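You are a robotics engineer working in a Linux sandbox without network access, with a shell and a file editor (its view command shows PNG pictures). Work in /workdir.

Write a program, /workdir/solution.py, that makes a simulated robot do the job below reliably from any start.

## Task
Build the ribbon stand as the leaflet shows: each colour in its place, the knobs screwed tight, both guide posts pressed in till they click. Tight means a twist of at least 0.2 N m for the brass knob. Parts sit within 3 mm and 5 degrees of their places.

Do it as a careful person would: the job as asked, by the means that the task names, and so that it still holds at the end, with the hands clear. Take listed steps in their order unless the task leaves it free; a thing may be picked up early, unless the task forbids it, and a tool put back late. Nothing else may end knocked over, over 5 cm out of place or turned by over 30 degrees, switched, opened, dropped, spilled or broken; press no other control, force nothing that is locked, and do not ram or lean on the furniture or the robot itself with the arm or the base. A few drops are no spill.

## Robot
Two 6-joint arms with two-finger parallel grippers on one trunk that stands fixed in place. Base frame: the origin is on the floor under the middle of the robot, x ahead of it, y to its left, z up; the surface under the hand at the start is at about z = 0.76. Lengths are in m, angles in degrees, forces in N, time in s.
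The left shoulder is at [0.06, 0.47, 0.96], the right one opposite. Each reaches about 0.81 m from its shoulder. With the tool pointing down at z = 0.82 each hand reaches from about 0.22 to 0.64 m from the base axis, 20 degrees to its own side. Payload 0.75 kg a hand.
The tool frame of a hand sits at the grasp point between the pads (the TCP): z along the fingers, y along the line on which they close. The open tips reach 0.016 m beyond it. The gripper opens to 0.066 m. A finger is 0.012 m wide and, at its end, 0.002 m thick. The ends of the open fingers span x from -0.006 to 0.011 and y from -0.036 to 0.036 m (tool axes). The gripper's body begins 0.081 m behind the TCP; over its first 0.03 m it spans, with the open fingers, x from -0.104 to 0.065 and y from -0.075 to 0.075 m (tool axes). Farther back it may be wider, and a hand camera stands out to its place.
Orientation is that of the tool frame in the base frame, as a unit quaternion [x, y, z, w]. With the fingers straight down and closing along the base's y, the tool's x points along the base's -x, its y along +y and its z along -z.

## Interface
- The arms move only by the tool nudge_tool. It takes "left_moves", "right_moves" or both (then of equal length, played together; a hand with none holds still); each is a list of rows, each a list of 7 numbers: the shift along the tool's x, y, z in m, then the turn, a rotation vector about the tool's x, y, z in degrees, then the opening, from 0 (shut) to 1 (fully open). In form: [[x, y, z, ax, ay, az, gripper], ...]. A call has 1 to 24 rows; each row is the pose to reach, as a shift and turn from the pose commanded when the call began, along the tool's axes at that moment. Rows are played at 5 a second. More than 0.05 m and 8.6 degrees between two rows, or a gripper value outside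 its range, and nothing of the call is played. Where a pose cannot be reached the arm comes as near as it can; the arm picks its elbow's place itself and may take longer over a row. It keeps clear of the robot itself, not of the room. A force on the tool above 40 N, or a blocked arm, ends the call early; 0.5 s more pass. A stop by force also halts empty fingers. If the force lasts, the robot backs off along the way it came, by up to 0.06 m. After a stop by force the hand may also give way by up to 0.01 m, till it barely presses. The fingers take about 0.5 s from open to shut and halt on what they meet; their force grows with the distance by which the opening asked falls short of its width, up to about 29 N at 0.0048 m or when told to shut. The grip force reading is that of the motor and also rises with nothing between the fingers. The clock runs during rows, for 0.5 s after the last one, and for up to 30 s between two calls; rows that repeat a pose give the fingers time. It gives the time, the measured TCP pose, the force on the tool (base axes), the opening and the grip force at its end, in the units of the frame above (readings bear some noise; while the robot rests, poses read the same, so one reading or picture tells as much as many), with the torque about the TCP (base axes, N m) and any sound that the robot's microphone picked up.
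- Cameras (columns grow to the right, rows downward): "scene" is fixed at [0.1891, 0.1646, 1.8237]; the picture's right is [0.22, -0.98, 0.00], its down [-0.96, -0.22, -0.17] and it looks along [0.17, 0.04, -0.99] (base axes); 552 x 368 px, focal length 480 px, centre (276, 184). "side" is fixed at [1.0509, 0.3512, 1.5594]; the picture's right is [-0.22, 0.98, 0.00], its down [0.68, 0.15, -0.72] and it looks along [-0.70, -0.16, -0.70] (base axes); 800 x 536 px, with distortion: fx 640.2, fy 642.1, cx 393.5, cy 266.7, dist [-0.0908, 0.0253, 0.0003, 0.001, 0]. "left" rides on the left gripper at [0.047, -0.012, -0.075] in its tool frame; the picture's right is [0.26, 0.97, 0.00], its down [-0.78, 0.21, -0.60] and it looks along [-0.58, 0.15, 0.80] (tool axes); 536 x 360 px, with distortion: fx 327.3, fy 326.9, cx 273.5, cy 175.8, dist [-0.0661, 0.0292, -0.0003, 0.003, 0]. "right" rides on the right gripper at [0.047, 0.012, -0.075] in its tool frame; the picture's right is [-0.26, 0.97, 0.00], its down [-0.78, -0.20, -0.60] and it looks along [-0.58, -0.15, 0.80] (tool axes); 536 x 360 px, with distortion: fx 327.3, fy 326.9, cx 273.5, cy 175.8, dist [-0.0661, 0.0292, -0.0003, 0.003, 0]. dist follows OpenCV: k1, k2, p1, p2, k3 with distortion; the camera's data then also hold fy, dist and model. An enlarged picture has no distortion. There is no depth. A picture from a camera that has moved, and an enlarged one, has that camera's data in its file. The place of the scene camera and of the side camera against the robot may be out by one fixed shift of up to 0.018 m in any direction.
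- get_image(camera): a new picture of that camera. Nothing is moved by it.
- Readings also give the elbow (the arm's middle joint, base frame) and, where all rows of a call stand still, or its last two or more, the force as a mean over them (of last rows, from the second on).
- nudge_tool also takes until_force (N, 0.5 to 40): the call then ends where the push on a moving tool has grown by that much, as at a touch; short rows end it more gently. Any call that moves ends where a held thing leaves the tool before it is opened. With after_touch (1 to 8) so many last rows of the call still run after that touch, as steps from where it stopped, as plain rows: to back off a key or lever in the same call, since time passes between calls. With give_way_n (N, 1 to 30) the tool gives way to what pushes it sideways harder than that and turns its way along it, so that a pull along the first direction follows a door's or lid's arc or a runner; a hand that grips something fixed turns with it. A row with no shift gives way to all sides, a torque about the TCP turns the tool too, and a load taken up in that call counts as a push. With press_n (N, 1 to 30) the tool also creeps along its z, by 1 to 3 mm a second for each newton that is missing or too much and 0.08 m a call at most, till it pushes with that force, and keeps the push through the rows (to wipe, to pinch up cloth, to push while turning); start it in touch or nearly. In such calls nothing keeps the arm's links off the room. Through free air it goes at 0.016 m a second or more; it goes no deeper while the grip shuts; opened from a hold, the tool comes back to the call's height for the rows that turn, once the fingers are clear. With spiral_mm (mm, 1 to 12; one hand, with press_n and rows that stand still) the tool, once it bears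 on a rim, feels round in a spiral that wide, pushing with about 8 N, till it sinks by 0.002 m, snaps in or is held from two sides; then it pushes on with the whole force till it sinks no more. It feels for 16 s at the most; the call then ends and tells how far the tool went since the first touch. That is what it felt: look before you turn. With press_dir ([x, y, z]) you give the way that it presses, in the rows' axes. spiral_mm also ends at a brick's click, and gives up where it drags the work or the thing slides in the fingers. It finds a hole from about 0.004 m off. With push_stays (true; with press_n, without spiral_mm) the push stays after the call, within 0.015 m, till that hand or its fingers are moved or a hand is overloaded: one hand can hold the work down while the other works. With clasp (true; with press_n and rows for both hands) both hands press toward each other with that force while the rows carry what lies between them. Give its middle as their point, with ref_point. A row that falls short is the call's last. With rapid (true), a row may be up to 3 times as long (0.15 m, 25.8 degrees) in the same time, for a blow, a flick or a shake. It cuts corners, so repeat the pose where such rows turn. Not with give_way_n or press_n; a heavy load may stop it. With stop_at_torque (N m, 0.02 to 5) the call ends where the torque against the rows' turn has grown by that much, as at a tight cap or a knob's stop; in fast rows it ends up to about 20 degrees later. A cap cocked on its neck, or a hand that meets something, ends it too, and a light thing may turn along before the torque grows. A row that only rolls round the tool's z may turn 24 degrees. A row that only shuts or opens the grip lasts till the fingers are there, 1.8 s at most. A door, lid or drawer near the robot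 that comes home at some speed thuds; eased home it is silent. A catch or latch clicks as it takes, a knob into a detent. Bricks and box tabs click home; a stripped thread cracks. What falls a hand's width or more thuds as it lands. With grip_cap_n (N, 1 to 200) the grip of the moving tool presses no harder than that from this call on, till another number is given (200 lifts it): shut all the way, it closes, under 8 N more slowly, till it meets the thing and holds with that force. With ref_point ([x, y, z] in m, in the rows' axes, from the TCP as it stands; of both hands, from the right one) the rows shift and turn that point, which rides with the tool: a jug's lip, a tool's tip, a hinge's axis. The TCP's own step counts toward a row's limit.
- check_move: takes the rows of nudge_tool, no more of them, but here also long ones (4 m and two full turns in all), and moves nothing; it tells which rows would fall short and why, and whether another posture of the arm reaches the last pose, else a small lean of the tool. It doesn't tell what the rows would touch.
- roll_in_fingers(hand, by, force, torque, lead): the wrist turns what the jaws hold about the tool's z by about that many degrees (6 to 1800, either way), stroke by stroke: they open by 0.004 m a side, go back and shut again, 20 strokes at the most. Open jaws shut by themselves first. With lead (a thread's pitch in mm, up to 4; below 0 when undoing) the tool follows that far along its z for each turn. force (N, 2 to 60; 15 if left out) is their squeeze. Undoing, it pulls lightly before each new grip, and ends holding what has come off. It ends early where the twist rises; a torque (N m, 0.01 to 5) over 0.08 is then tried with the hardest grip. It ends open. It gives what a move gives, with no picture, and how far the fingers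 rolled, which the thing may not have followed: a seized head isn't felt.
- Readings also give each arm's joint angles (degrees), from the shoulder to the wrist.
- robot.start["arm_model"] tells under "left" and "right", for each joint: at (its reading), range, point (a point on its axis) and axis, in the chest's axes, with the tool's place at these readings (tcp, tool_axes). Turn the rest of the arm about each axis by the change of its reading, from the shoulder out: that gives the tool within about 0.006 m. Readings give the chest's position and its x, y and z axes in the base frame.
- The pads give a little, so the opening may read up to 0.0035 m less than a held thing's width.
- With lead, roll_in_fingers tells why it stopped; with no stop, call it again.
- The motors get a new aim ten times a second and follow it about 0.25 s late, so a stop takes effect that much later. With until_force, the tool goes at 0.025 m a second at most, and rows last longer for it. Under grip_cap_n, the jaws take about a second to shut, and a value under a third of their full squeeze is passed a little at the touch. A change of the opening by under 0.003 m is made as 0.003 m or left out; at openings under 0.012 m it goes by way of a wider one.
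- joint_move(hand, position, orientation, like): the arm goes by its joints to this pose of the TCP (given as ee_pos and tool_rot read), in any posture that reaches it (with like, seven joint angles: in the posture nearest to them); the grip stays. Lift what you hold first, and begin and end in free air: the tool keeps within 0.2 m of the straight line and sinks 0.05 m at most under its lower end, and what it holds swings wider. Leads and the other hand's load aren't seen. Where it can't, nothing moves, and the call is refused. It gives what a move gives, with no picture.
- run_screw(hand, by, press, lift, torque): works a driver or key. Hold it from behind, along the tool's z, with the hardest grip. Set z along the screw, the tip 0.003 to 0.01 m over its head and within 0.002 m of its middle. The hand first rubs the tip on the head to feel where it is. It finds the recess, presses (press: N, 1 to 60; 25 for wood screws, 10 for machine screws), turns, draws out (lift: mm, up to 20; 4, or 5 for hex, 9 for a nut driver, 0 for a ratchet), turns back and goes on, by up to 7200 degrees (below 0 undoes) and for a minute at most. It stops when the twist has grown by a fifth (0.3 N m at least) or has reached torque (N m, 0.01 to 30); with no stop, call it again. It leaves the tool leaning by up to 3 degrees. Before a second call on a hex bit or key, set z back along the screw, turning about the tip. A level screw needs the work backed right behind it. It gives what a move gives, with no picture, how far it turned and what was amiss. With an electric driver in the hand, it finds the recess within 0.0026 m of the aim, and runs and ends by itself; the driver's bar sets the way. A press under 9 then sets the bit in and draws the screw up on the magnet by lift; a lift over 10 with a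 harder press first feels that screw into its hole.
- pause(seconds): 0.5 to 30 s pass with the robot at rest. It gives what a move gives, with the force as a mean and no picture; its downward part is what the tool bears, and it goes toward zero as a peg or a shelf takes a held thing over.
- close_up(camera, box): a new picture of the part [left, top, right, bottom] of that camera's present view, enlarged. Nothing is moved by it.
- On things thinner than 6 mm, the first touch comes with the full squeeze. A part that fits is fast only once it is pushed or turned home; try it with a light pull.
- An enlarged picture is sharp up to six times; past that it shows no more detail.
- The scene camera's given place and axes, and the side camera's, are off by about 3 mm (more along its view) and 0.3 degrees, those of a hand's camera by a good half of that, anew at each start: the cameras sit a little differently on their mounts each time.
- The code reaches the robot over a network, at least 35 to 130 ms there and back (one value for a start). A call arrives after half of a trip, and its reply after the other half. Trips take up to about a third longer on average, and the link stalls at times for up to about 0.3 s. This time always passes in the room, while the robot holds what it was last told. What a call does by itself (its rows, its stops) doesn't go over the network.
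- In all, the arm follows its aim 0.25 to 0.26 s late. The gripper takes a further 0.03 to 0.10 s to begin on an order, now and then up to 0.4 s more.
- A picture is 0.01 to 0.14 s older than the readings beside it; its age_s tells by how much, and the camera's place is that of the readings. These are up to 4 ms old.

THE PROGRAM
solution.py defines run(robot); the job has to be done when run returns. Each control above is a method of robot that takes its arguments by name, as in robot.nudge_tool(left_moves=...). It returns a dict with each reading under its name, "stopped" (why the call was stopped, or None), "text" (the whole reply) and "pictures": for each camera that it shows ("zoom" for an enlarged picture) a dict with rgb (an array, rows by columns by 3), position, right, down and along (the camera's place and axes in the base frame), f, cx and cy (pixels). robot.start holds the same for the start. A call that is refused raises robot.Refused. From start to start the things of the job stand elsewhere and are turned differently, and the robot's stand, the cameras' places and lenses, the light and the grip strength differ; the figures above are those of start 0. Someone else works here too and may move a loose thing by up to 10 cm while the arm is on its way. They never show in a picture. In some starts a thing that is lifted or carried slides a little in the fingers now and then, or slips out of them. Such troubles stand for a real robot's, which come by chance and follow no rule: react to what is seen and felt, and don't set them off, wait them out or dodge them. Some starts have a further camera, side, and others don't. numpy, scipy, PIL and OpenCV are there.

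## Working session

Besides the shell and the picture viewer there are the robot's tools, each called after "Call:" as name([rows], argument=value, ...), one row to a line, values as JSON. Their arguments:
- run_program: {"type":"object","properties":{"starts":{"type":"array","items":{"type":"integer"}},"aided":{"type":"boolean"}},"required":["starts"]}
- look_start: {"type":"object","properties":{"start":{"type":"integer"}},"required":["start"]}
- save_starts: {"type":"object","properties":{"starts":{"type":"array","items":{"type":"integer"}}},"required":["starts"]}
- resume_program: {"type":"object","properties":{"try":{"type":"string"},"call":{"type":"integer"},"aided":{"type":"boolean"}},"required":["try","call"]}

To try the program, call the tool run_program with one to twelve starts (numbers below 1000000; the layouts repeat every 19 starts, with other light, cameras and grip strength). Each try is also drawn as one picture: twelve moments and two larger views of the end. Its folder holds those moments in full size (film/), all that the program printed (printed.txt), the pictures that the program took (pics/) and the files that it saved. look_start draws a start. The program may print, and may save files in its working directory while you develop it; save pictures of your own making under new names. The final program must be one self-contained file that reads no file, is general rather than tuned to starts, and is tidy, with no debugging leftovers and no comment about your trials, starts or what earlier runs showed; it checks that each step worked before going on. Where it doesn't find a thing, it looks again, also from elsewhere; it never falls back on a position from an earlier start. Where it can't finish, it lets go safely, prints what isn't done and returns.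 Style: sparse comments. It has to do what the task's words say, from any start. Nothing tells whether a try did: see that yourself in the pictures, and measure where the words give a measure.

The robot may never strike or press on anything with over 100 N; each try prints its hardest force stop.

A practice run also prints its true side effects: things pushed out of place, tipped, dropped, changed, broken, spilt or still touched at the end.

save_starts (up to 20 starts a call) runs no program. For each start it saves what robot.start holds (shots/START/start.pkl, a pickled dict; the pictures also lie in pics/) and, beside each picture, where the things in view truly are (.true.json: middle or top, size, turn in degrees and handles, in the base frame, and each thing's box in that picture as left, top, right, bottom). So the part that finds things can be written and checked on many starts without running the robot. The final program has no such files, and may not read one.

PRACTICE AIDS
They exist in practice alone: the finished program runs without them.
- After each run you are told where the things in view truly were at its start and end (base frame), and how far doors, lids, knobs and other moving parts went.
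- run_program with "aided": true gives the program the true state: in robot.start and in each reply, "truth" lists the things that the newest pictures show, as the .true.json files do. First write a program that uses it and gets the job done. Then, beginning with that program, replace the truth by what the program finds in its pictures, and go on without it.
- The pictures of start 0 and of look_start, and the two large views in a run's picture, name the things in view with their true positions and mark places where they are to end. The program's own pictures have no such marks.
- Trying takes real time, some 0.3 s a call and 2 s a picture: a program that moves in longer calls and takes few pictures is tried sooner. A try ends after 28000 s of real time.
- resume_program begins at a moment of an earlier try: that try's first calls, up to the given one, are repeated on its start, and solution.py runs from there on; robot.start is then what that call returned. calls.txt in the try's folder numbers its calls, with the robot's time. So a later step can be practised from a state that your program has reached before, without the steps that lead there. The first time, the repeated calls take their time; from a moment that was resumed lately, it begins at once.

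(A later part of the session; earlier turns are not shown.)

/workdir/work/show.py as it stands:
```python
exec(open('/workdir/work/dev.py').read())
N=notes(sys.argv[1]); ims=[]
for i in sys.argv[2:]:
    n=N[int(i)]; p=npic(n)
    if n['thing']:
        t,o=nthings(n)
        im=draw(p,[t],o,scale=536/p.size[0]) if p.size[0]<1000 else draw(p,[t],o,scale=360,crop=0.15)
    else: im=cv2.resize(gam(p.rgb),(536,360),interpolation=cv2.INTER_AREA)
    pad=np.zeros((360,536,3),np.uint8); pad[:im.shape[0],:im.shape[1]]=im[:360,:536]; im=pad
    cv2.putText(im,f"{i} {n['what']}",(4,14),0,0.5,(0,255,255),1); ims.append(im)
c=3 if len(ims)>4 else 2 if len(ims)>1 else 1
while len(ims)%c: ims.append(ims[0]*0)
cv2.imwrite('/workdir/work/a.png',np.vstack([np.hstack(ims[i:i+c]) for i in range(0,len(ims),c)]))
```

Call:
run_program(starts=[2071,2072,2073,2074,2075,2076,2077,2078,2079,2080,2081,2082])

```text
start 2071: the program ran to its end; ended at 1783 s after 1057 calls; force stops 0; side effects: none; picture: runs/057_start2071/film.png
truly, at the start (base frame, m): ribbon stand base middle [0.463, 0.147, 0.808], turned -10.0 degrees; spacer ring middle [0.454, 0.573, 0.773], turned -92.0 degrees; wide red reel middle [0.378, 0.485, 0.782], turned -92.0 degrees; narrow white reel middle [0.527, -0.033, 0.776], turned 90.0 degrees; spacer ring middle [0.375, 0.558, 0.773], turned -1.0 degrees; wide yellow reel middle [0.376, 0.395, 0.782], turned -92.0 degrees; narrow purple reel middle [0.348, -0.069, 0.776], turned -81.0 degrees; spacer ring middle [0.438, 0.346, 0.773], turned 91.0 degrees; wide green reel middle [0.37, 0.622, 0.782], turned 78.0 degrees; narrow blue reel middle [0.438, -0.026, 0.776], turned -14.0 degrees; top bar middle [0.508, 0.481, 0.781],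 turned -92.0 degrees; brass knob middle [0.361, -0.146, 0.778], turned -81.0 degrees; brass knob middle [0.403, -0.123, 0.778], turned 26.0 degrees; brass knob middle [0.493, -0.16, 0.778], turned 132.0 degrees; guide post middle [0.448, -0.124, 0.776], turned 0.0 degrees; guide post middle [0.333, -0.198, 0.774], turned -171.0 degrees
truly, at the end (base frame, m): ribbon stand base middle [0.442, 0.161, 0.808], turned -8.0 degrees; spacer ring middle [0.525, 0.167, 0.787], turned -78.0 degrees; wide red reel middle [0.363, 0.192, 0.807], turned -77.0 degrees; narrow white reel middle [0.364, 0.191, 0.83], turned -44.0 degrees; spacer ring middle [0.363, 0.192, 0.787], turned 30.0 degrees; wide yellow reel middle [0.444, 0.18, 0.807], turned -150.0 degrees; narrow purple reel middle [0.444, 0.179, 0.83], turned -36.0 degrees; spacer ring middle [0.444, 0.18, 0.787], turned 77.0 degrees; wide green reel middle [0.525, 0.168, 0.807], turned -28.0 degrees; narrow blue reel middle [0.525, 0.166, 0.83], turned 32.0 degrees; top bar middle [0.443, 0.179, 0.845], turned 172.0 degrees; brass knob middle [0.444, 0.179, 0.86], turned 107.0 degrees; brass knob middle [0.363, 0.191, 0.86], turned -134.0 degrees; brass knob middle [0.525, 0.167, 0.86], turned -166.0 degrees; guide post middle [0.395, 0.128, 0.8], turned 133.0 degrees; guide post middle [0.476, 0.116, 0.8], turned -22.0 degrees
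The ribbon stand is built.

start 2072: the program ran to its end; ended at 7216 s after 3296 calls; force stops 0; side effects: none; picture: runs/057_start2072/film.png
truly, at the start (base frame, m): ribbon stand base middle [0.512, 0.196, 0.808], turned 42.0 degrees; spacer ring middle [0.464, 0.595, 0.773], turned -159.0 degrees; wide red reel middle [0.391, 0.574, 0.782], turned -19.0 degrees; narrow white reel middle [0.553, -0.009, 0.776], turned -30.0 degrees; spacer ring middle [0.535, 0.669, 0.772], turned -13.0 degrees; wide yellow reel middle [0.411, 0.475, 0.782], turned 140.0 degrees; narrow purple reel middle [0.391, 0.013, 0.776], turned 79.0 degrees; spacer ring middle [0.392, 0.383, 0.772], turned 40.0 degrees; wide green reel middle [0.448, 0.721, 0.774], turned 138.0 degrees; narrow blue reel middle [0.588, -0.138, 0.776], turned -73.0 degrees; top bar middle [0.557, 0.524, 0.781], turned -89.0 degrees; brass knob middle [0.494, -0.18, 0.77], turned 20.0 degrees; brass knob middle [0.469, -0.053, 0.778], turned 137.0 degrees; brass knob middle [0.422, -0.168, 0.778], turned -127.0 degrees; guide post middle [0.397, -0.077, 0.775], turned -147.0 degrees; guide post middle [0.43, -0.115, 0.776], turned -177.0 degrees
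truly, at the end (base frame, m): ribbon stand base middle [0.496, 0.219, 0.808], turned 41.0 degrees; spacer ring middle [0.484, 0.232, 0.787], turned -172.0 degrees; wide red reel middle [0.422, 0.178, 0.807], turned 28.0 degrees; narrow white reel middle [0.422, 0.178, 0.83], turned 61.0 degrees; spacer ring middle [0.546, 0.286, 0.787], turned 118.0 degrees; wide yellow reel middle [0.484, 0.232, 0.807], turned -130.0 degrees; narrow purple reel middle [0.485, 0.233, 0.83], turned 154.0 degrees; spacer ring middle [0.423, 0.178, 0.787], turned 37.0 degrees; wide green reel middle [0.546, 0.287, 0.807], turned 122.0 degrees; narrow blue reel middle [0.546, 0.287, 0.83], turned 97.0 degrees; top bar middle [0.485, 0.232, 0.845], turned -139.0 degrees; brass knob middle [0.484, 0.233, 0.86], turned -71.0 degrees; brass knob middle [0.423, 0.178, 0.86], turned -52.0 degrees; brass knob middle [0.546, 0.287, 0.86], turned 78.0 degrees; guide post middle [0.492, 0.162, 0.8], turned 26.0 degrees; guide post middle [0.553, 0.216, 0.8], turned -178.0 degrees
Trying again, as the right arm fell short: stopped in row 5 (right hand): the held thing left the tool; the commanded pose is now the measured one
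Trying again, as the knob is not where it was seen
Trying again, as the knob is not where it was seen
Trying again, as the knob is not where it was seen
Trying again, as the fingers do not get down round the knob
Trying again, as no knob is found
Trying again, as the left arm fell short: stopped in row 5 (left hand): the held thing left the tool; the commanded pose is now the measured one
Trying again, as the guide post is not in the fingers
Trying again, as the right arm fell short: stopped in row 1 (right hand): the held thing left the tool; the commanded pose is now the measured one
The ribbon stand is built.

start 2073: the program ran to its end; ended at 1701 s after 969 calls; force stops 0; side effects: none; picture: runs/057_start2073/film.png
truly, at the start (base frame, m): ribbon stand base middle [0.405, 0.278, 0.808], turned 172.0 degrees; spacer ring middle [0.395, 0.618, 0.773], turned 71.0 degrees; wide red reel middle [0.318, 0.608, 0.782], turned -90.0 degrees; narrow white reel middle [0.507, 0.086, 0.776], turned 35.0 degrees; spacer ring middle [0.39, 0.8, 0.765], turned 166.0 degrees; wide yellow reel middle [0.271, 0.741, 0.781], turned -125.0 degrees; narrow purple reel middle [0.341, -0.076, 0.775], turned -144.0 degrees; spacer ring middle [0.401, 0.476, 0.773], turned 47.0 degrees; wide green reel middle [0.362, 0.687, 0.782], turned -90.0 degrees; narrow blue reel middle [0.4, 0.094, 0.776], turned -90.0 degrees; top bar middle [0.448, 0.608, 0.781], turned -90.0 degrees; brass knob middle [0.286, 0.038, 0.778], turned 148.0 degrees; brass knob middle [0.317, 0.111, 0.778], turned 28.0 degrees; brass knob middle [0.339, 0.058, 0.778], turned -136.0 degrees; guide post middle [0.435, -0.01, 0.776], turned 66.0 degrees; guide post middle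 [0.473, -0.117, 0.768], turned 97.0 degrees
truly, at the end (base frame, m): ribbon stand base middle [0.409, 0.275, 0.808], turned 172.0 degrees; spacer ring middle [0.407, 0.257, 0.787], turned 10.0 degrees; wide red reel middle [0.486, 0.246, 0.807], turned 165.0 degrees; narrow white reel middle [0.487, 0.246, 0.83], turned 51.0 degrees; spacer ring middle [0.325, 0.268, 0.787], turned 55.0 degrees; wide yellow reel middle [0.406, 0.257, 0.807], turned -150.0 degrees; narrow purple reel middle [0.406, 0.257, 0.83], turned -83.0 degrees; spacer ring middle [0.487, 0.246, 0.787], turned -12.0 degrees; wide green reel middle [0.325, 0.268, 0.807], turned -120.0 degrees; narrow blue reel middle [0.325, 0.268, 0.83], turned 1.0 degrees; top bar middle [0.407, 0.258, 0.845], turned 172.0 degrees; brass knob middle [0.406, 0.257, 0.86], turned -138.0 degrees; brass knob middle [0.488, 0.246, 0.86], turned 91.0 degrees; brass knob middle [0.325, 0.268, 0.86], turned -60.0 degrees; guide post middle [0.455, 0.309, 0.8], turned -61.0 degrees; guide post middle [0.373, 0.32, 0.8], turned 105.0 degrees
The ribbon stand is built.

start 2074: the program ran to its end; ended at 1929 s after 1185 calls; force stops 0; side effects: none; picture: runs/057_start2074/film.png
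truly, at the start (base frame, m): ribbon stand base middle [0.397, 0.167, 0.808], turned 153.0 degrees; spacer ring middle [0.352, 0.656, 0.765], turned -57.0 degrees; wide red reel middle [0.305, 0.442, 0.782], turned 11.0 degrees; narrow white reel middle [0.483, -0.091, 0.776], turned -80.0 degrees; spacer ring middle [0.396, 0.443, 0.773], turned -67.0 degrees; wide yellow reel middle [0.289, 0.336, 0.782], turned 102.0 degrees; narrow purple reel middle [0.287, -0.057, 0.776], turned 100.0 degrees; spacer ring middle [0.379, 0.326, 0.771], turned 68.0 degrees; wide green reel middle [0.362, 0.556, 0.782], turned -99.0 degrees; narrow blue reel middle [0.393, -0.064, 0.776], turned -78.0 degrees; top bar middle [0.444, 0.475, 0.781], turned -90.0 degrees; brass knob middle [0.479, -0.018, 0.778], turned -51.0 degrees; brass knob middle [0.418, -0.221, 0.778], turned 54.0 degrees; brass knob middle [0.334, -0.214, 0.778], turned -149.0 degrees; guide post middle [0.362, -0.122, 0.776], turned -172.0 degrees; guide post middle [0.47, -0.153, 0.776], turned -140.0 degrees
truly, at the end (base frame, m): ribbon stand base middle [0.394, 0.17, 0.808], turned 154.0 degrees; spacer ring middle [0.385, 0.153, 0.787], turned -146.0 degrees; wide red reel middle [0.46, 0.118, 0.807], turned 34.0 degrees; narrow white reel middle [0.46, 0.118, 0.83], turned -126.0 degrees; spacer ring middle [0.46, 0.118, 0.787], turned -126.0 degrees; wide yellow reel middle [0.386, 0.154, 0.807], turned 88.0 degrees; narrow purple reel middle [0.386, 0.154, 0.83], turned 42.0 degrees; spacer ring middle [0.313, 0.19, 0.787], turned -33.0 degrees; wide green reel middle [0.312, 0.191, 0.807], turned 173.0 degrees; narrow blue reel middle [0.313, 0.19, 0.83], turned -62.0 degrees; top bar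 middle [0.385, 0.154, 0.845], turned 154.0 degrees; brass knob middle [0.459, 0.117, 0.86], turned 70.0 degrees; brass knob middle [0.312, 0.19, 0.86], turned -155.0 degrees; brass knob middle [0.386, 0.154, 0.86], turned -124.0 degrees; guide post middle [0.448, 0.187, 0.8], turned -6.0 degrees; guide post middle [0.375, 0.224, 0.8], turned -9.0 degrees
Trying again, as the red reel is not where it was seen
The ribbon stand is built.

start 2075: the program ran to its end; ended at 2055 s after 1238 calls; force stops 0; side effects: none; picture: runs/057_start2075/film.png
truly, at the start (base frame, m): ribbon stand base middle [0.404, 0.23, 0.808], turned -33.0 degrees; spacer ring middle [0.335, 0.616, 0.773], turned -126.0 degrees; wide red reel middle [0.305, 0.706, 0.774], turned -28.0 degrees; narrow white reel middle [0.48, -0.006, 0.776], turned -90.0 degrees; spacer ring middle [0.358, 0.542, 0.773], turned -73.0 degrees; wide yellow reel middle [0.304, 0.461, 0.782], turned 31.0 degrees; narrow purple reel middle [0.296, 0.021, 0.776], turned 158.0 degrees; spacer ring middle [0.379, 0.485, 0.773], turned -85.0 degrees; wide green reel middle [0.391, 0.725, 0.774], turned 92.0 degrees; narrow blue reel middle [0.4, -0.006, 0.776], turned -90.0 degrees; top bar middle [0.444, 0.525, 0.781], turned -90.0 degrees; brass knob middle [0.29, -0.079, 0.778], turned -66.0 degrees; brass knob middle [0.407, -0.118, 0.778], turned -113.0 degrees; brass knob middle [0.484, -0.139, 0.778], turned -13.0 degrees; guide post middle [0.392, -0.163, 0.775], turned -21.0 degrees; guide post middle [0.27, -0.145, 0.771], turned -106.0 degrees
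truly, at the end (base frame, m): ribbon stand base middle [0.401, 0.232, 0.808], turned -32.0 degrees; spacer ring middle [0.411, 0.247, 0.787], turned 129.0 degrees; wide red reel middle [0.34, 0.291, 0.807], turned -57.0 degrees; narrow white reel middle [0.341, 0.292, 0.83], turned -40.0 degrees; spacer ring middle [0.34, 0.292, 0.787], turned -163.0 degrees; wide yellow reel middle [0.41, 0.247, 0.807], turned 65.0 degrees; narrow purple reel middle [0.41, 0.247, 0.83], turned 173.0 degrees; spacer ring middle [0.48, 0.203, 0.787], turned -24.0 degrees; wide green reel middle [0.479, 0.204, 0.807], turned -13.0 degrees; narrow blue reel middle [0.48, 0.204, 0.83], turned -60.0 degrees; top bar middle [0.409, 0.247, 0.845], turned 147.0 degrees; brass knob middle [0.341, 0.291, 0.86], turned -99.0 degrees; brass knob middle [0.41, 0.247, 0.86], turned -139.0 degrees; brass knob middle [0.479, 0.203, 0.86], turned 158.0 degrees; guide post middle [0.414, 0.176, 0.8], turned -71.0 degrees; guide post middle [0.345, 0.22, 0.8], turned 87.0 degrees
Trying again, as the knob is not where it was seen
The ribbon stand is built.

start 2076: the program ran to its end; ended at 1842 s after 1109 calls; force stops 0; side effects: none; picture: runs/057_start2076/film.png
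truly, at the start (base frame, m): ribbon stand base middle [0.451, 0.203, 0.808], turned -21.0 degrees; spacer ring middle [0.47, 0.706, 0.765], turned -79.0 degrees; wide red reel middle [0.335, 0.486, 0.782], turned -137.0 degrees; narrow white reel middle [0.532, -0.006, 0.776], turned -98.0 degrees; spacer ring middle [0.434, 0.494, 0.773], turned -16.0 degrees; wide yellow reel middle [0.332, 0.378, 0.781], turned 36.0 degrees; narrow purple reel middle [0.36, 0.038, 0.776], turned 147.0 degrees; spacer ring middle [0.472, 0.376, 0.771], turned -115.0 degrees; wide green reel middle [0.354, 0.634, 0.782], turned 51.0 degrees; narrow blue reel middle [0.453, 0.005, 0.776], turned -98.0 degrees; top bar middle [0.494, 0.525, 0.781], turned -90.0 degrees; brass knob middle [0.432, -0.143, 0.778], turned -156.0 degrees; brass knob middle [0.344, -0.116, 0.778], turned -42.0 degrees; brass knob middle [0.522, -0.142, 0.778], turned -158.0 degrees; guide post middle [0.389, -0.122, 0.797], turned -98.0 degrees; guide post middle [0.368, -0.058, 0.776], turned -8.0 degrees
truly, at the end (base frame, m): ribbon stand base middle [0.447, 0.203, 0.808], turned -22.0 degrees; spacer ring middle [0.53, 0.19, 0.787], turned -93.0 degrees; wide red reel middle [0.377, 0.251, 0.807], turned -106.0 degrees; narrow white reel middle [0.377, 0.251, 0.83], turned -83.0 degrees; spacer ring middle [0.378, 0.251, 0.787], turned -12.0 degrees; wide yellow reel middle [0.453, 0.221, 0.807], turned 123.0 degrees; narrow purple reel middle [0.453, 0.22, 0.83], turned -91.0 degrees; spacer ring middle [0.453, 0.221, 0.787], turned 145.0 degrees; wide green reel middle [0.53, 0.19, 0.807], turned -40.0 degrees; narrow blue reel middle [0.53, 0.19, 0.83], turned -68.0 degrees; top bar middle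 [0.455, 0.22, 0.845], turned 158.0 degrees; brass knob middle [0.454, 0.22, 0.86], turned -58.0 degrees; brass knob middle [0.378, 0.251, 0.86], turned 152.0 degrees; brass knob middle [0.53, 0.189, 0.86], turned -74.0 degrees; guide post middle [0.471, 0.151, 0.8], turned 136.0 degrees; guide post middle [0.394, 0.182, 0.8], turned 142.0 degrees
The ribbon stand is built.

start 2077: the program ran to its end; ended at 1873 s after 1139 calls; force stops 0; side effects: none; picture: runs/057_start2077/film.png
truly, at the start (base frame, m): ribbon stand base middle [0.474, 0.204, 0.808], turned -85.0 degrees; spacer ring middle [0.342, 0.697, 0.765], turned -18.0 degrees; wide red reel middle [0.308, 0.562, 0.782], turned -102.0 degrees; narrow white reel middle [0.297, -0.113, 0.776], turned 80.0 degrees; spacer ring middle [0.37, 0.488, 0.773], turned -41.0 degrees; wide yellow reel middle [0.293, 0.399, 0.782], turned -169.0 degrees; narrow purple reel middle [0.408, 0.005, 0.776], turned 175.0 degrees; spacer ring middle [0.446, 0.375, 0.77], turned 59.0 degrees; wide green reel middle [0.45, 0.719, 0.774], turned 1.0 degrees; narrow blue reel middle [0.52, -0.013, 0.775], turned -134.0 degrees; top bar middle [0.444, 0.525, 0.781], turned -90.0 degrees; brass knob middle [0.408, -0.138, 0.778], turned 87.0 degrees; brass knob middle [0.463, -0.179, 0.77], turned -60.0 degrees; brass knob middle [0.349, -0.021, 0.778], turned 83.0 degrees; guide post middle [0.398, -0.062, 0.776], turned 71.0 degrees; guide post middle [0.424, -0.093, 0.776], turned 80.0 degrees
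truly, at the end (base frame, m): ribbon stand base middle [0.474, 0.204, 0.808], turned -86.0 degrees; spacer ring middle [0.492, 0.205, 0.787], turned -140.0 degrees; wide red reel middle [0.485, 0.288, 0.807], turned 122.0 degrees; narrow white reel middle [0.486, 0.287, 0.83], turned -85.0 degrees; spacer ring middle [0.486, 0.288, 0.787], turned -86.0 degrees; wide yellow reel middle [0.492, 0.205, 0.807], turned 81.0 degrees; narrow purple reel middle [0.492, 0.206, 0.83], turned 104.0 degrees; spacer ring middle [0.498, 0.124, 0.787], turned 69.0 degrees; wide green reel middle [0.498, 0.124, 0.807], turned -75.0 degrees; narrow blue reel middle [0.499, 0.123, 0.83], turned -75.0 degrees; top bar middle [0.492, 0.206, 0.845], turned 94.0 degrees; brass knob middle [0.492, 0.206, 0.86], turned 164.0 degrees; brass knob middle [0.498, 0.124, 0.86], turned -138.0 degrees; brass knob middle [0.486, 0.288, 0.86], turned 17.0 degrees; guide post middle [0.431, 0.243, 0.8], turned 109.0 degrees; guide post middle [0.437, 0.161, 0.8], turned 25.0 degrees
Trying again, as the guide post is not where it was seen
The ribbon stand is built.

start 2078: the program ran to its end; ended at 2711 s after 1598 calls; force stops 0; side effects: none; picture: runs/057_start2078/film.png
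truly, at the start (base frame, m): ribbon stand base middle [0.379, 0.075, 0.808], turned -178.0 degrees; spacer ring middle [0.291, 0.669, 0.765], turned -179.0 degrees; wide red reel middle [0.314, 0.475, 0.782], turned -90.0 degrees; narrow white reel middle [0.495, -0.063, 0.776], turned -28.0 degrees; spacer ring middle [0.388, 0.475, 0.773], turned -90.0 degrees; wide yellow reel middle [0.308, 0.326, 0.781], turned 75.0 degrees; narrow purple reel middle [0.31, -0.061, 0.776], turned -89.0 degrees; spacer ring middle [0.47, 0.326, 0.77], turned 84.0 degrees; wide green reel middle [0.437, 0.675, 0.774], turned 85.0 degrees; narrow blue reel middle [0.39, -0.06, 0.776], turned -89.0 degrees; top bar middle [0.444, 0.475, 0.781], turned -90.0 degrees; brass knob middle [0.311, -0.139, 0.778], turned -89.0 degrees; brass knob middle [0.393, -0.209, 0.778], turned -14.0 degrees; brass knob middle [0.295, -0.218, 0.778], turned -110.0 degrees; guide post middle [0.375, -0.143, 0.776], turned -16.0 degrees; guide post middle [0.426, -0.129, 0.776], turned -75.0 degrees
truly, at the end (base frame, m): ribbon stand base middle [0.382, 0.093, 0.808], turned -175.0 degrees; spacer ring middle [0.466, 0.081, 0.787], turned -8.0 degrees; wide red reel middle [0.465, 0.081, 0.807], turned 96.0 degrees; narrow white reel middle [0.465, 0.081, 0.83], turned 14.0 degrees; spacer ring middle [0.383, 0.074, 0.787], turned -178.0 degrees; wide yellow reel middle [0.383, 0.075, 0.807], turned -6.0 degrees; narrow purple reel middle [0.383, 0.075, 0.83], turned -132.0 degrees; spacer ring middle [0.302, 0.067, 0.787], turned -6.0 degrees; wide green reel middle [0.302, 0.069, 0.807], turned -168.0 degrees; narrow blue reel middle [0.302, 0.069, 0.83], turned -45.0 degrees; top bar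 middle [0.384, 0.075, 0.845], turned -175.0 degrees; brass knob middle [0.465, 0.081, 0.86], turned 166.0 degrees; brass knob middle [0.302, 0.068, 0.86], turned -45.0 degrees; brass knob middle [0.384, 0.075, 0.86], turned -32.0 degrees; guide post middle [0.42, 0.136, 0.8], turned 175.0 degrees; guide post middle [0.338, 0.129, 0.8], turned 2.0 degrees
Trying again, as the left arm fell short: stopped in row 1 (left hand): the held thing left the tool; the commanded pose is now the measured one
Trying again, as the left arm fell short: stopped in row 6 (left hand): the held thing left the tool; the commanded pose is now the measured one
Trying again, as the right arm fell short: stopped in row 4 (right hand): the held thing left the tool; the commanded pose is now the measured one
Trying again, as the right arm fell short: stopped in row 5 (right hand): the held thing left the tool; the commanded pose is now the measured one
The ribbon stand is built.

start 2079: the program ran to its end; ended at 1930 s after 1147 calls; force stops 0; side effects: none; picture: runs/057_start2079/film.png
truly, at the start (base frame, m): ribbon stand base middle [0.412, 0.252, 0.808], turned 170.0 degrees; spacer ring middle [0.406, 0.608, 0.773], turned -150.0 degrees; wide red reel middle [0.432, 0.757, 0.774], turned -133.0 degrees; narrow white reel middle [0.497, 0.074, 0.776], turned -147.0 degrees; spacer ring middle [0.36, 0.552, 0.773], turned -32.0 degrees; wide yellow reel middle [0.32, 0.445, 0.782], turned 153.0 degrees; narrow purple reel middle [0.29, 0.075, 0.776], turned -101.0 degrees; spacer ring middle [0.401, 0.447, 0.773], turned -147.0 degrees; wide green reel middle [0.328, 0.683, 0.782], turned 66.0 degrees; narrow blue reel middle [0.377, -0.023, 0.776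], turned -105.0 degrees; top bar middle [0.465, 0.546, 0.781], turned -96.0 degrees; brass knob middle [0.286, -0.129, 0.77], turned 85.0 degrees; brass knob middle [0.363, -0.086, 0.778], turned 20.0 degrees; brass knob middle [0.446, -0.003, 0.778], turned 108.0 degrees; guide post middle [0.258, -0.03, 0.773], turned -158.0 degrees; guide post middle [0.316, -0.047, 0.776], turned 49.0 degrees
truly, at the end (base frame, m): ribbon stand base middle [0.404, 0.256, 0.808], turned 169.0 degrees; spacer ring middle [0.321, 0.254, 0.787], turned 140.0 degrees; wide red reel middle [0.481, 0.222, 0.807], turned 137.0 degrees; narrow white reel middle [0.482, 0.223, 0.83], turned -133.0 degrees; spacer ring middle [0.482, 0.222, 0.787], turned -85.0 degrees; wide yellow reel middle [0.401, 0.238, 0.807], turned 74.0 degrees; narrow purple reel middle [0.4, 0.238, 0.83], turned 2.0 degrees; spacer ring middle [0.401, 0.237, 0.787], turned 167.0 degrees; wide green reel middle [0.321, 0.253, 0.807], turned 5.0 degrees; narrow blue reel middle [0.321, 0.253, 0.83], turned 61.0 degrees; top bar middle [0.4, 0.239, 0.845], turned 169.0 degrees; brass knob middle [0.32, 0.253, 0.86], turned 175.0 degrees; brass knob middle [0.401, 0.238, 0.86], turned 71.0 degrees; brass knob middle [0.481, 0.223, 0.86], turned 121.0 degrees; guide post middle [0.452, 0.287, 0.8], turned 129.0 degrees; guide post middle [0.371, 0.302, 0.8], turned -51.0 degrees
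Trying again, as the yellow reel is not where it was seen
The ribbon stand is built.

start 2080: the program ran to its end; ended at 2115 s after 1306 calls; force stops 0; side effects: none; picture: runs/057_start2080/film.png
truly, at the start (base frame, m): ribbon stand base middle [0.464, 0.152, 0.808], turned 30.0 degrees; spacer ring middle [0.438, 0.565, 0.773], turned -90.0 degrees; wide red reel middle [0.488, 0.64, 0.779], turned -44.0 degrees; narrow white reel middle [0.513, -0.056, 0.776], turned -112.0 degrees; spacer ring middle [0.373, 0.674, 0.765], turned 86.0 degrees; wide yellow reel middle [0.392, 0.331, 0.782], turned -44.0 degrees; narrow purple reel middle [0.342, -0.057, 0.775], turned -109.0 degrees; spacer ring middle [0.447, 0.412, 0.773], turned -5.0 degrees; wide green reel middle [0.375, 0.522, 0.782], turned 88.0 degrees; narrow blue reel middle [0.428, -0.064, 0.776], turned -10.0 degrees; top bar middle [0.494, 0.475, 0.781], turned -90.0 degrees; brass knob middle [0.373, -0.168, 0.778], turned 62.0 degrees; brass knob middle [0.477, -0.181, 0.778], turned 45.0 degrees; brass knob middle [0.533, -0.195, 0.778], turned 5.0 degrees; guide post middle [0.342, -0.26, 0.768], turned 79.0 degrees; guide post middle [0.331, -0.124, 0.771], turned -152.0 degrees
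truly, at the end (base frame, m): ribbon stand base middle [0.458, 0.157, 0.808], turned 30.0 degrees; spacer ring middle [0.449, 0.172, 0.787], turned -125.0 degrees; wide red reel middle [0.378, 0.131, 0.807], turned -46.0 degrees; narrow white reel middle [0.379, 0.13, 0.83], turned 158.0 degrees; spacer ring middle [0.378, 0.131, 0.787], turned 42.0 degrees; wide yellow reel middle [0.448, 0.172, 0.807], turned 73.0 degrees; narrow purple reel middle [0.449, 0.172, 0.83], turned -72.0 degrees; spacer ring middle [0.519, 0.213, 0.787], turned 10.0 degrees; wide green reel middle [0.52, 0.213, 0.807], turned 149.0 degrees; narrow blue reel middle [0.52, 0.213, 0.83], turned 80.0 degrees; top bar middle [0.45, 0.172, 0.845], turned 30.0 degrees; brass knob middle [0.378, 0.131, 0.86], turned 55.0 degrees; brass knob middle [0.449, 0.172, 0.86], turned -66.0 degrees; brass knob middle [0.52, 0.213, 0.86], turned -21.0 degrees; guide post middle [0.514, 0.143, 0.8], turned 150.0 degrees; guide post middle [0.443, 0.101, 0.8], turned 80.0 degrees
Trying again, as the red reel is not seen in the fingers
Trying again, as the knob sits too far off the wrist's axis to be turned
The ribbon stand is built.

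start 2081: the program ran to its end; ended at 2269 s after 1415 calls; force stops 0; side effects: none; picture: runs/057_start2081/film.png
truly, at the start (base frame, m): ribbon stand base middle [0.41, 0.215, 0.808], turned 22.0 degrees; spacer ring middle [0.446, 0.701, 0.765], turned -77.0 degrees; wide red reel middle [0.339, 0.506, 0.782], turned -154.0 degrees; narrow white reel middle [0.49, 0.017, 0.776], turned -57.0 degrees; spacer ring middle [0.339, 0.687, 0.765], turned -102.0 degrees; wide yellow reel middle [0.3, 0.411, 0.782], turned 176.0 degrees; narrow purple reel middle [0.294, 0.022, 0.776], turned 149.0 degrees; spacer ring middle [0.389, 0.411, 0.773], turned -66.0 degrees; wide green reel middle [0.303, 0.577, 0.782], turned -82.0 degrees; narrow blue reel middle [0.399, -0.045, 0.776], turned 91.0 degrees; top bar middle [0.445, 0.506, 0.781], turned -82.0 degrees; brass knob middle [0.408, -0.132, 0.778], turned -88.0 degrees; brass knob middle [0.29, -0.114, 0.778], turned -175.0 degrees; brass knob middle [0.481, -0.05, 0.778], turned -179.0 degrees; guide post middle [0.446, -0.108, 0.776], turned 170.0 degrees; guide post middle [0.316, -0.16, 0.775], turned -107.0 degrees
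truly, at the end (base frame, m): ribbon stand base middle [0.411, 0.219, 0.808], turned 23.0 degrees; spacer ring middle [0.479, 0.269, 0.787], turned -90.0 degrees; wide red reel middle [0.329, 0.203, 0.807], turned -106.0 degrees; narrow white reel middle [0.329, 0.203, 0.83], turned 6.0 degrees; spacer ring middle [0.404, 0.236, 0.787], turned 175.0 degrees; wide yellow reel middle [0.404, 0.236, 0.807], turned 160.0 degrees; narrow purple reel middle [0.404, 0.236, 0.83], turned -135.0 degrees; spacer ring middle [0.329, 0.203, 0.787], turned -80.0 degrees; wide green reel middle [0.479, 0.269, 0.807], turned -126.0 degrees; narrow blue reel middle [0.479, 0.269, 0.83], turned 32.0 degrees; top bar middle [0.403, 0.236, 0.845], turned -156.0 degrees; brass knob middle [0.479, 0.268, 0.86], turned 132.0 degrees; brass knob middle [0.328, 0.203, 0.86], turned -72.0 degrees; brass knob middle [0.404, 0.236, 0.86], turned -87.0 degrees; guide post middle [0.464, 0.199, 0.8], turned 179.0 degrees; guide post middle [0.389, 0.166, 0.8], turned 153.0 degrees
Trying again, as the red reel is not where it was seen
Trying again, as the knob is not in its place
Trying again, as the right arm fell short: stopped in row 4 (right hand): the held thing left the tool; the commanded pose is now the measured one
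The ribbon stand is built.

start 2082: the program ran to its end; ended at 1861 s after 1130 calls; force stops 0; side effects: none; picture: runs/057_start2082/film.png
truly, at the start (base frame, m): ribbon stand base middle [0.401, 0.195, 0.808], turned -138.0 degrees; spacer ring middle [0.389, 0.596, 0.773], turned 81.0 degrees; wide red reel middle [0.311, 0.62, 0.782], turned 6.0 degrees; narrow white reel middle [0.387, -0.178, 0.774], turned -61.0 degrees; spacer ring middle [0.475, 0.688, 0.771], turned 85.0 degrees; wide yellow reel middle [0.377, 0.46, 0.782], turned 22.0 degrees; narrow purple reel middle [0.279, 0.005, 0.775], turned -23.0 degrees; spacer ring middle [0.468, 0.376, 0.765], turned -12.0 degrees; wide green reel middle [0.317, 0.699, 0.779], turned -14.0 degrees; narrow blue reel middle [0.451, 0.011, 0.776], turned 31.0 degrees; top bar middle [0.453, 0.546, 0.781], turned -87.0 degrees; brass knob middle [0.298, -0.067, 0.778], turned 158.0 degrees; brass knob middle [0.365, -0.065, 0.778], turned 118.0 degrees; brass knob middle [0.48, -0.084, 0.778], turned -90.0 degrees; guide post middle [0.461, -0.143, 0.776], turned 75.0 degrees; guide post middle [0.31, -0.163, 0.774], turned -111.0 degrees
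truly, at the end (base frame, m): ribbon stand base middle [0.399, 0.196, 0.808], turned -137.0 degrees; spacer ring middle [0.472, 0.239, 0.787], turned 51.0 degrees; wide red reel middle [0.472, 0.239, 0.807], turned 82.0 degrees; narrow white reel middle [0.472, 0.239, 0.83], turned -58.0 degrees; spacer ring middle [0.352, 0.127, 0.787], turned 112.0 degrees; wide yellow reel middle [0.411, 0.182, 0.807], turned 6.0 degrees; narrow purple reel middle [0.411, 0.182, 0.83], turned 22.0 degrees; spacer ring middle [0.411, 0.182, 0.787], turned 3.0 degrees; wide green reel middle [0.352, 0.127, 0.807], turned -60.0 degrees; narrow blue reel middle [0.352, 0.127, 0.83], turned 122.0 degrees; top bar middle [0.412, 0.184, 0.845], turned -137.0 degrees; brass knob middle [0.472, 0.238, 0.86], turned -143.0 degrees; brass knob middle [0.412, 0.182, 0.86], turned -139.0 degrees; brass knob middle [0.352, 0.127, 0.86], turned 64.0 degrees; guide post middle [0.342, 0.197, 0.8], turned 166.0 degrees; guide post middle [0.402, 0.253, 0.8], turned 177.0 degrees
Trying again, as the yellow reel is not where it was seen
The ribbon stand is built.
```

```bash
cd /workdir; grep -nE "STEP|TROUBLE|HEARD.*thud|dislodge|relay|plan " runs/057_start2072/log.txt | awk '/STEP knob/{f=1} f' | cut -c1-150 | head -90
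```

```text
324:STEP knob False
326:  plan None inf
327:  relay right -15 1.3 [380.    60.   763.49] [0. 0. 1.]
338:TROUBLE the right arm fell short: stopped in row 5 (right hand): the held thing left the tool; the commanded pose is now the measured one
341:STEP knob True
365:  plan None inf
366:  relay left 15 2.5 [365.   240.   763.49] [0. 0. 1.]
380:  plan 0 0.0
458:STEP knob False
460:  plan None inf
461:  dislodge right 3.0 0.003 [14.1   5.13  0.  ] [ 0.  0. -1.]
493:  plan None inf
494:  dislodge right 3.0 0.003 [-14.1   -5.13   0.  ] [ 0.  0. -1.]
544:  plan None inf
545:  dislodge right 3.0 0.003 [ 7.81 44.32  0.  ] [ 0.  0. -1.]
581:  plan None inf
582:  dislodge right 3.3 0.003 [ 7.81 44.32  0.  ] [ 0.3   0.17 -0.94]
584:TROUBLE the knob is not where it was seen
587:STEP knob True
629:  plan None inf
630:  dislodge right 3.0 0.003 [ 7.81 44.32  0.  ] [ 0.  0. -1.]
685:  plan None inf
686:  relay left -45 7.2 [365.   255.   763.49] [0. 0. 1.]
688:TROUBLE the knob is not where it was seen
691:STEP knob True
747:  plan None inf
748:  relay left -90 10.9 [357.82 262.82 776.99] [0.71 0.71 0.  ]
750:TROUBLE the knob is not where it was seen
753:STEP knob True
850:  plan None inf
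851:  dislodge right 3.0 0.003 [45.  0.  0.] [ 0.  0. -1.]
961:  plan None inf
962:  dislodge right 3.0 0.003 [42.29 15.39  0.  ] [ 0.  0. -1.]
1066:  plan None inf
1067:  dislodge right 3.0 0.003 [ 7.81 44.32  0.  ] [ 0.  0. -1.]
1153:  plan None inf
1154:  dislodge right 0.0 0.0323 [34.47 28.93  0.  ] [ 0.  0. -1.]
1208:  plan None inf
1209:  relay right -90 11.6 [390.15  60.   776.99] [-1.  0.  0.]
1216:TROUBLE the fingers do not get down round the knob
1219:STEP knob True
1342:  plan None inf
1343:  relay right 15 1.7 [380.    60.   763.49] [0. 0. 1.]
1357:  plan 0 0.0
1435:STEP knob False
1437:TROUBLE no knob is found
1440:STEP knob True
1467:  plan None inf
1468:  relay right -90 11.6 [390.15  60.   776.99] [-1.  0.  0.]
1481:  plan None inf
1482:  relay right 45 8.8 [380.    60.   763.49] [0. 0. 1.]
1494:  plan 0 0.0
1504:TROUBLE the left arm fell short: stopped in row 5 (left hand): the held thing left the tool; the commanded pose is now the measured one
1507:STEP knob True
1536:  plan None inf
1537:  relay left 90 10.9 [387.18  67.18 776.99] [-0.71 -0.71  0.  ]
1549:  plan None inf
1550:  relay left 45 8.3 [380.    60.   763.49] [0. 0. 1.]
1562:  plan 0 0.0
1636:STEP guide post False
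1638:  plan None inf
1649:TROUBLE the guide post is not in the fingers
1651:TROUBLE the right arm fell short: stopped in row 1 (right hand): the held thing left the tool; the commanded pose is now the measured one
1654:STEP guide post True
1676:  plan None inf
1714:STEP guide post False
1716:  plan None inf
```

```bash
cd /workdir; sed -n 324,366p runs/057_start2072/log.txt | cut -c1-190 | grep -v peg; echo ...; sed -n 458,545p runs/057_start2072/log.txt | cut -c1-190 | grep -v "peg\|guide post"
```

```text
STEP knob False
  SNAP 572 step 913.9 cpu 75
  plan None inf
  relay right -15 1.3 [380.    60.   763.49] [0. 0. 1.]
  #127 fit knob 0.69 [ 0.1  0.7 -0.6] [ 2.   0.6 -1.2] 
  #128 fit guide post nan [0. 0. 0.] [0. 0. 0.] 
  #129 fit guide post nan [0. 0. 0.] [0. 0. 0.] 
  #130 fit knob 0.72 [-0.2  0.1  0.2] [-0.2 -0.2 -0.1] 
    settled 0 [0.27 0.76] above -0.0 askew -0.17
    settled 1 [-0.38 -0.03] above 4.1 askew -0.52
    sunk 1 above -1.8 beyond -0.18 [-4.7 -5.4  2.5]
  gripped 0.0263 24.7 [ 0.6  -0.18  1.86]
  #131 held knob 0.75 [-0.1 -0.5 -0. ] [ 0.1 -0.4 -1.1] G [ 5.2 -0.7 18.6] [-0.25  0.02 -0.97] w 26.3
  HEARD 591 946.9 ['stopped in row 5 (right hand): the held thing left the tool; the commanded pose is now the measured one'] {}
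TROUBLE the right arm fell short: stopped in row 5 (right hand): the held thing left the tool; the commanded pose is now the measured one
  #132 survey
  #133 fit base 0.70 [ 0.8 -0.9 -2. ] [ 0.1  0.1 -0. ] 
STEP knob True
  SNAP 616 step 963.9 cpu 79
  #134 fit base 0.61 [-0.4  1.   1.9] [ 0.1 -0.1 -0. ] 
  #135 examined knob 0.14 [0.21 0.19 0.21] [427. 179. 863.] 0.00 [0. 0. 0.] [0. 0. 0.] 
  found guide post [('0.29', [431.0, -118.0, 777.0], '-0.03'), ('0.18', [408.0, -120.0, 793.0], '0.98'), ('0.02', [378.0, -123.0, 771.0], '-0.05'), ('0.01', [445.0, -141.0, 790.0], '-0.91'),
  #136 examined guide post 0.52 [0.5  0.49 0.54] [ 430. -118.  779.] 0.27 [0. 0. 0.] [0. 0. 0.] 
  #137 examined guide post 0.52 [0.49 0.5  0.54] [ 430. -118.  779.] 0.27 [0. 0. 0.] [0. 0. 0.] 
  #138 examined guide post 0.33 [0.34 0.28 0.38] [ 410. -122.  793.] 0.24 [0. 0. 0.] [0. 0. 0.] 
  found guide post [('0.34', [388.0, -85.0, 771.0], '-0.09'), ('0.25', [403.0, -77.0, 770.0], '-0.05'), ('0.18', [397.0, -69.0, 792.0], '0.93'), ('0.17', [376.0, -85.0, 794.0], '0.98'), ('0.
  #139 examined guide post 0.57 [0.56 0.49 0.67] [396. -75. 777.] 0.50 [0. 0. 0.] [0. 0. 0.] 
  #140 examined guide post 0.40 [0.41 0.34 0.47] [396. -76. 775.] 0.50 [0. 0. 0.] [0. 0. 0.] 
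  #141 examined guide post 0.56 [0.48 0.48 0.66] [396. -76. 777.] 0.50 [0. 0. 0.] [0. 0. 0.] 
  #142 examined guide post 0.30 [0.28 0.23 0.38] [399. -67. 793.] 0.26 [0. 0. 0.] [0. 0. 0.] 
  found knob [('0.41', [458.0, -63.0, 776.0], '0.60'), ('0.24', [465.0, 795.0, 774.0], '0.52'), ('0.17', [438.0, 820.0, 777.0], '0.22')]
  found knob [('0.41', [458.0, -57.0, 777.0], '0.60')]
  #143 examined knob 0.54 [0.52 0.65 0.45] [455. -61. 784.] 0.61 [0. 0. 0.] [0. 0. 0.] 
  #144 examined knob 0.54 [0.51 0.64 0.46] [455. -61. 784.] 0.60 [0. 0. 0.] [0. 0. 0.] 
  plan None inf
  relay left 15 2.5 [365.   240.   763.49] [0. 0. 1.]
...
STEP knob False
  SNAP 798 step 1337.2 cpu 96
  plan None inf
  dislodge right 3.0 0.003 [14.1   5.13  0.  ] [ 0.  0. -1.]
  #161 fit knob 0.65 [-0.4  1.8  0.4] [-0.1 -0.1 -1.4] 
  #162 fit knob 0.60 [-0.5 -0.4  0.2] [ 2.  -0.1  0.4] 
    settled 1 [-0.05 -1.01] above 3.3 askew 0.03
    sunk 1 above 14.8 beyond 1.70 [-8.8 -7.7 18. ]
  #165 survey
  #166 fit base 0.70 [ 0.2 -1.3 -2. ] [ 0.   0.1 -0.1] 
  found knob [('0.47', [444.0, -160.0, 772.0], '0.99'), ('0.04', [399.0, -159.0, 773.0], '0.98')]
  #176 examined knob 0.65 [0.59 0.65 0.64] [ 437. -162.  781.] 0.72 [0. 0. 0.] [0. 0. 0.] 
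  #177 examined knob 0.57 [0.55 0.56 0.59] [ 439. -161.  779.] 0.74 [0. 0. 0.] [0. 0. 0.] 
  plan None inf
  dislodge right 3.0 0.003 [-14.1   -5.13   0.  ] [ 0.  0. -1.]
  #178 fit knob 0.67 [ 1.1 -0.5  0.4] [ 3.2 -0.9 -0. ] 
  #179 fit knob 0.61 [0.2 0.6 0.9] [ 1.6  0.8 -0. ] 
    settled 1 [-0.2   0.03] above 5.4 askew -0.03
    sunk 1 above 12.7 beyond 1.40 [-8.3 -7.4 16. ]
  #182 survey
  #183 fit base 0.71 [ 0.3 -0.1 -1. ] [ 0.  0. -0.] 
  found knob [('0.50', [437.0, -162.0, 773.0], '0.99'), ('0.04', [398.0, -164.0, 776.0], '0.51')]
  #193 examined knob 0.62 [0.61 0.64 0.61] [ 431. -165.  782.] 0.70 [0. 0. 0.] [0. 0. 0.] 
  #194 examined knob 0.60 [0.55 0.61 0.59] [ 432. -165.  780.] 0.70 [0. 0. 0.] [0. 0. 0.] 
  found knob [('0.58', [435.0, -169.0, 772.0], '1.00'), ('0.23', [464.0, 796.0, 774.0], '0.52')]
  found knob [('0.39', [436.0, -159.0, 773.0], '0.99'), ('0.04', [397.0, -164.0, 776.0], '0.60')]
  #195 examined knob 0.68 [0.67 0.75 0.62] [ 431. -165.  782.] 0.66 [0. 0. 0.] [0. 0. 0.] 
  #196 examined knob 0.67 [0.61 0.72 0.62] [ 431. -165.  782.] 0.67 [0. 0. 0.] [0. 0. 0.] 
  found knob [('0.39', [441.0, 836.0, 776.0], '0.58'), ('0.30', [470.0, 799.0, 776.0], '0.54'), ('0.29', [513.0, 802.0, 776.0], '0.15')]
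  #197 examined knob 0.25 [0.28 0.15 0.41] [462. 792. 776.] 0.47 [0. 0. 0.] [0. 0. 0.] 
  #198 examined knob 0.29 [0.35 0.21 0.41] [441. 839. 777.] 0.81 [0. 0. 0.] [0. 0. 0.] 
  #199 examined knob 0.26 [0.26 0.25 0.28] [469. 795. 769.] 0.54 [0. 0. 0.] [0. 0. 0.] 
  #200 examined knob 0.30 [0.29 0.32 0.29] [514. 804. 779.] 0.85 [0. 0. 0.] [0. 0. 0.] 
  found knob [('0.58', [435.0, -169.0, 772.0], '1.00'), ('0.41', [444.0, 836.0, 777.0], '0.47')]
  found knob [('0.46', [433.0, -159.0, 773.0], '0.99'), ('0.05', [406.0, -168.0, 775.0], '0.40')]
  #201 examined knob 0.64 [0.62 0.69 0.59] [ 432. -165.  781.] 0.65 [0. 0. 0.] [0. 0. 0.] 
  #202 examined knob 0.56 [0.52 0.57 0.54] [ 432. -165.  781.] 0.65 [0. 0. 0.] [0. 0. 0.] 
  found knob [('0.45', [440.0, 838.0, 777.0], '0.57'), ('0.37', [419.0, 859.0, 777.0], '0.47'), ('0.27', [491.0, 880.0, 777.0], '-0.00')]
  #203 examined knob 0.28 [0.32 0.4  0.2 ] [440. 834. 777.] 0.80 [0. 0. 0.] [0. 0. 0.] 
  #204 examined knob 0.31 [0.33 0.23 0.42] [441. 839. 776.] 0.81 [0. 0. 0.] [0. 0. 0.] 
  #205 examined knob 0.30 [0.29 0.25 0.36] [422. 859. 774.] 0.61 [0. 0. 0.] [0. 0. 0.] 
  #206 examined knob 0.00 [0.25 0.   0.29] [493. 881. 778.] 0.84 [0. 0. 0.] [0. 0. 0.] 
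  plan None inf
  dislodge right 3.0 0.003 [ 7.81 44.32  0.  ] [ 0.  0. -1.]
```

```bash
cd /workdir; OMP_NUM_THREADS=1 python work/show.py 057_start2072 132 161 162 176 178 193
```

```text
(no output)
```

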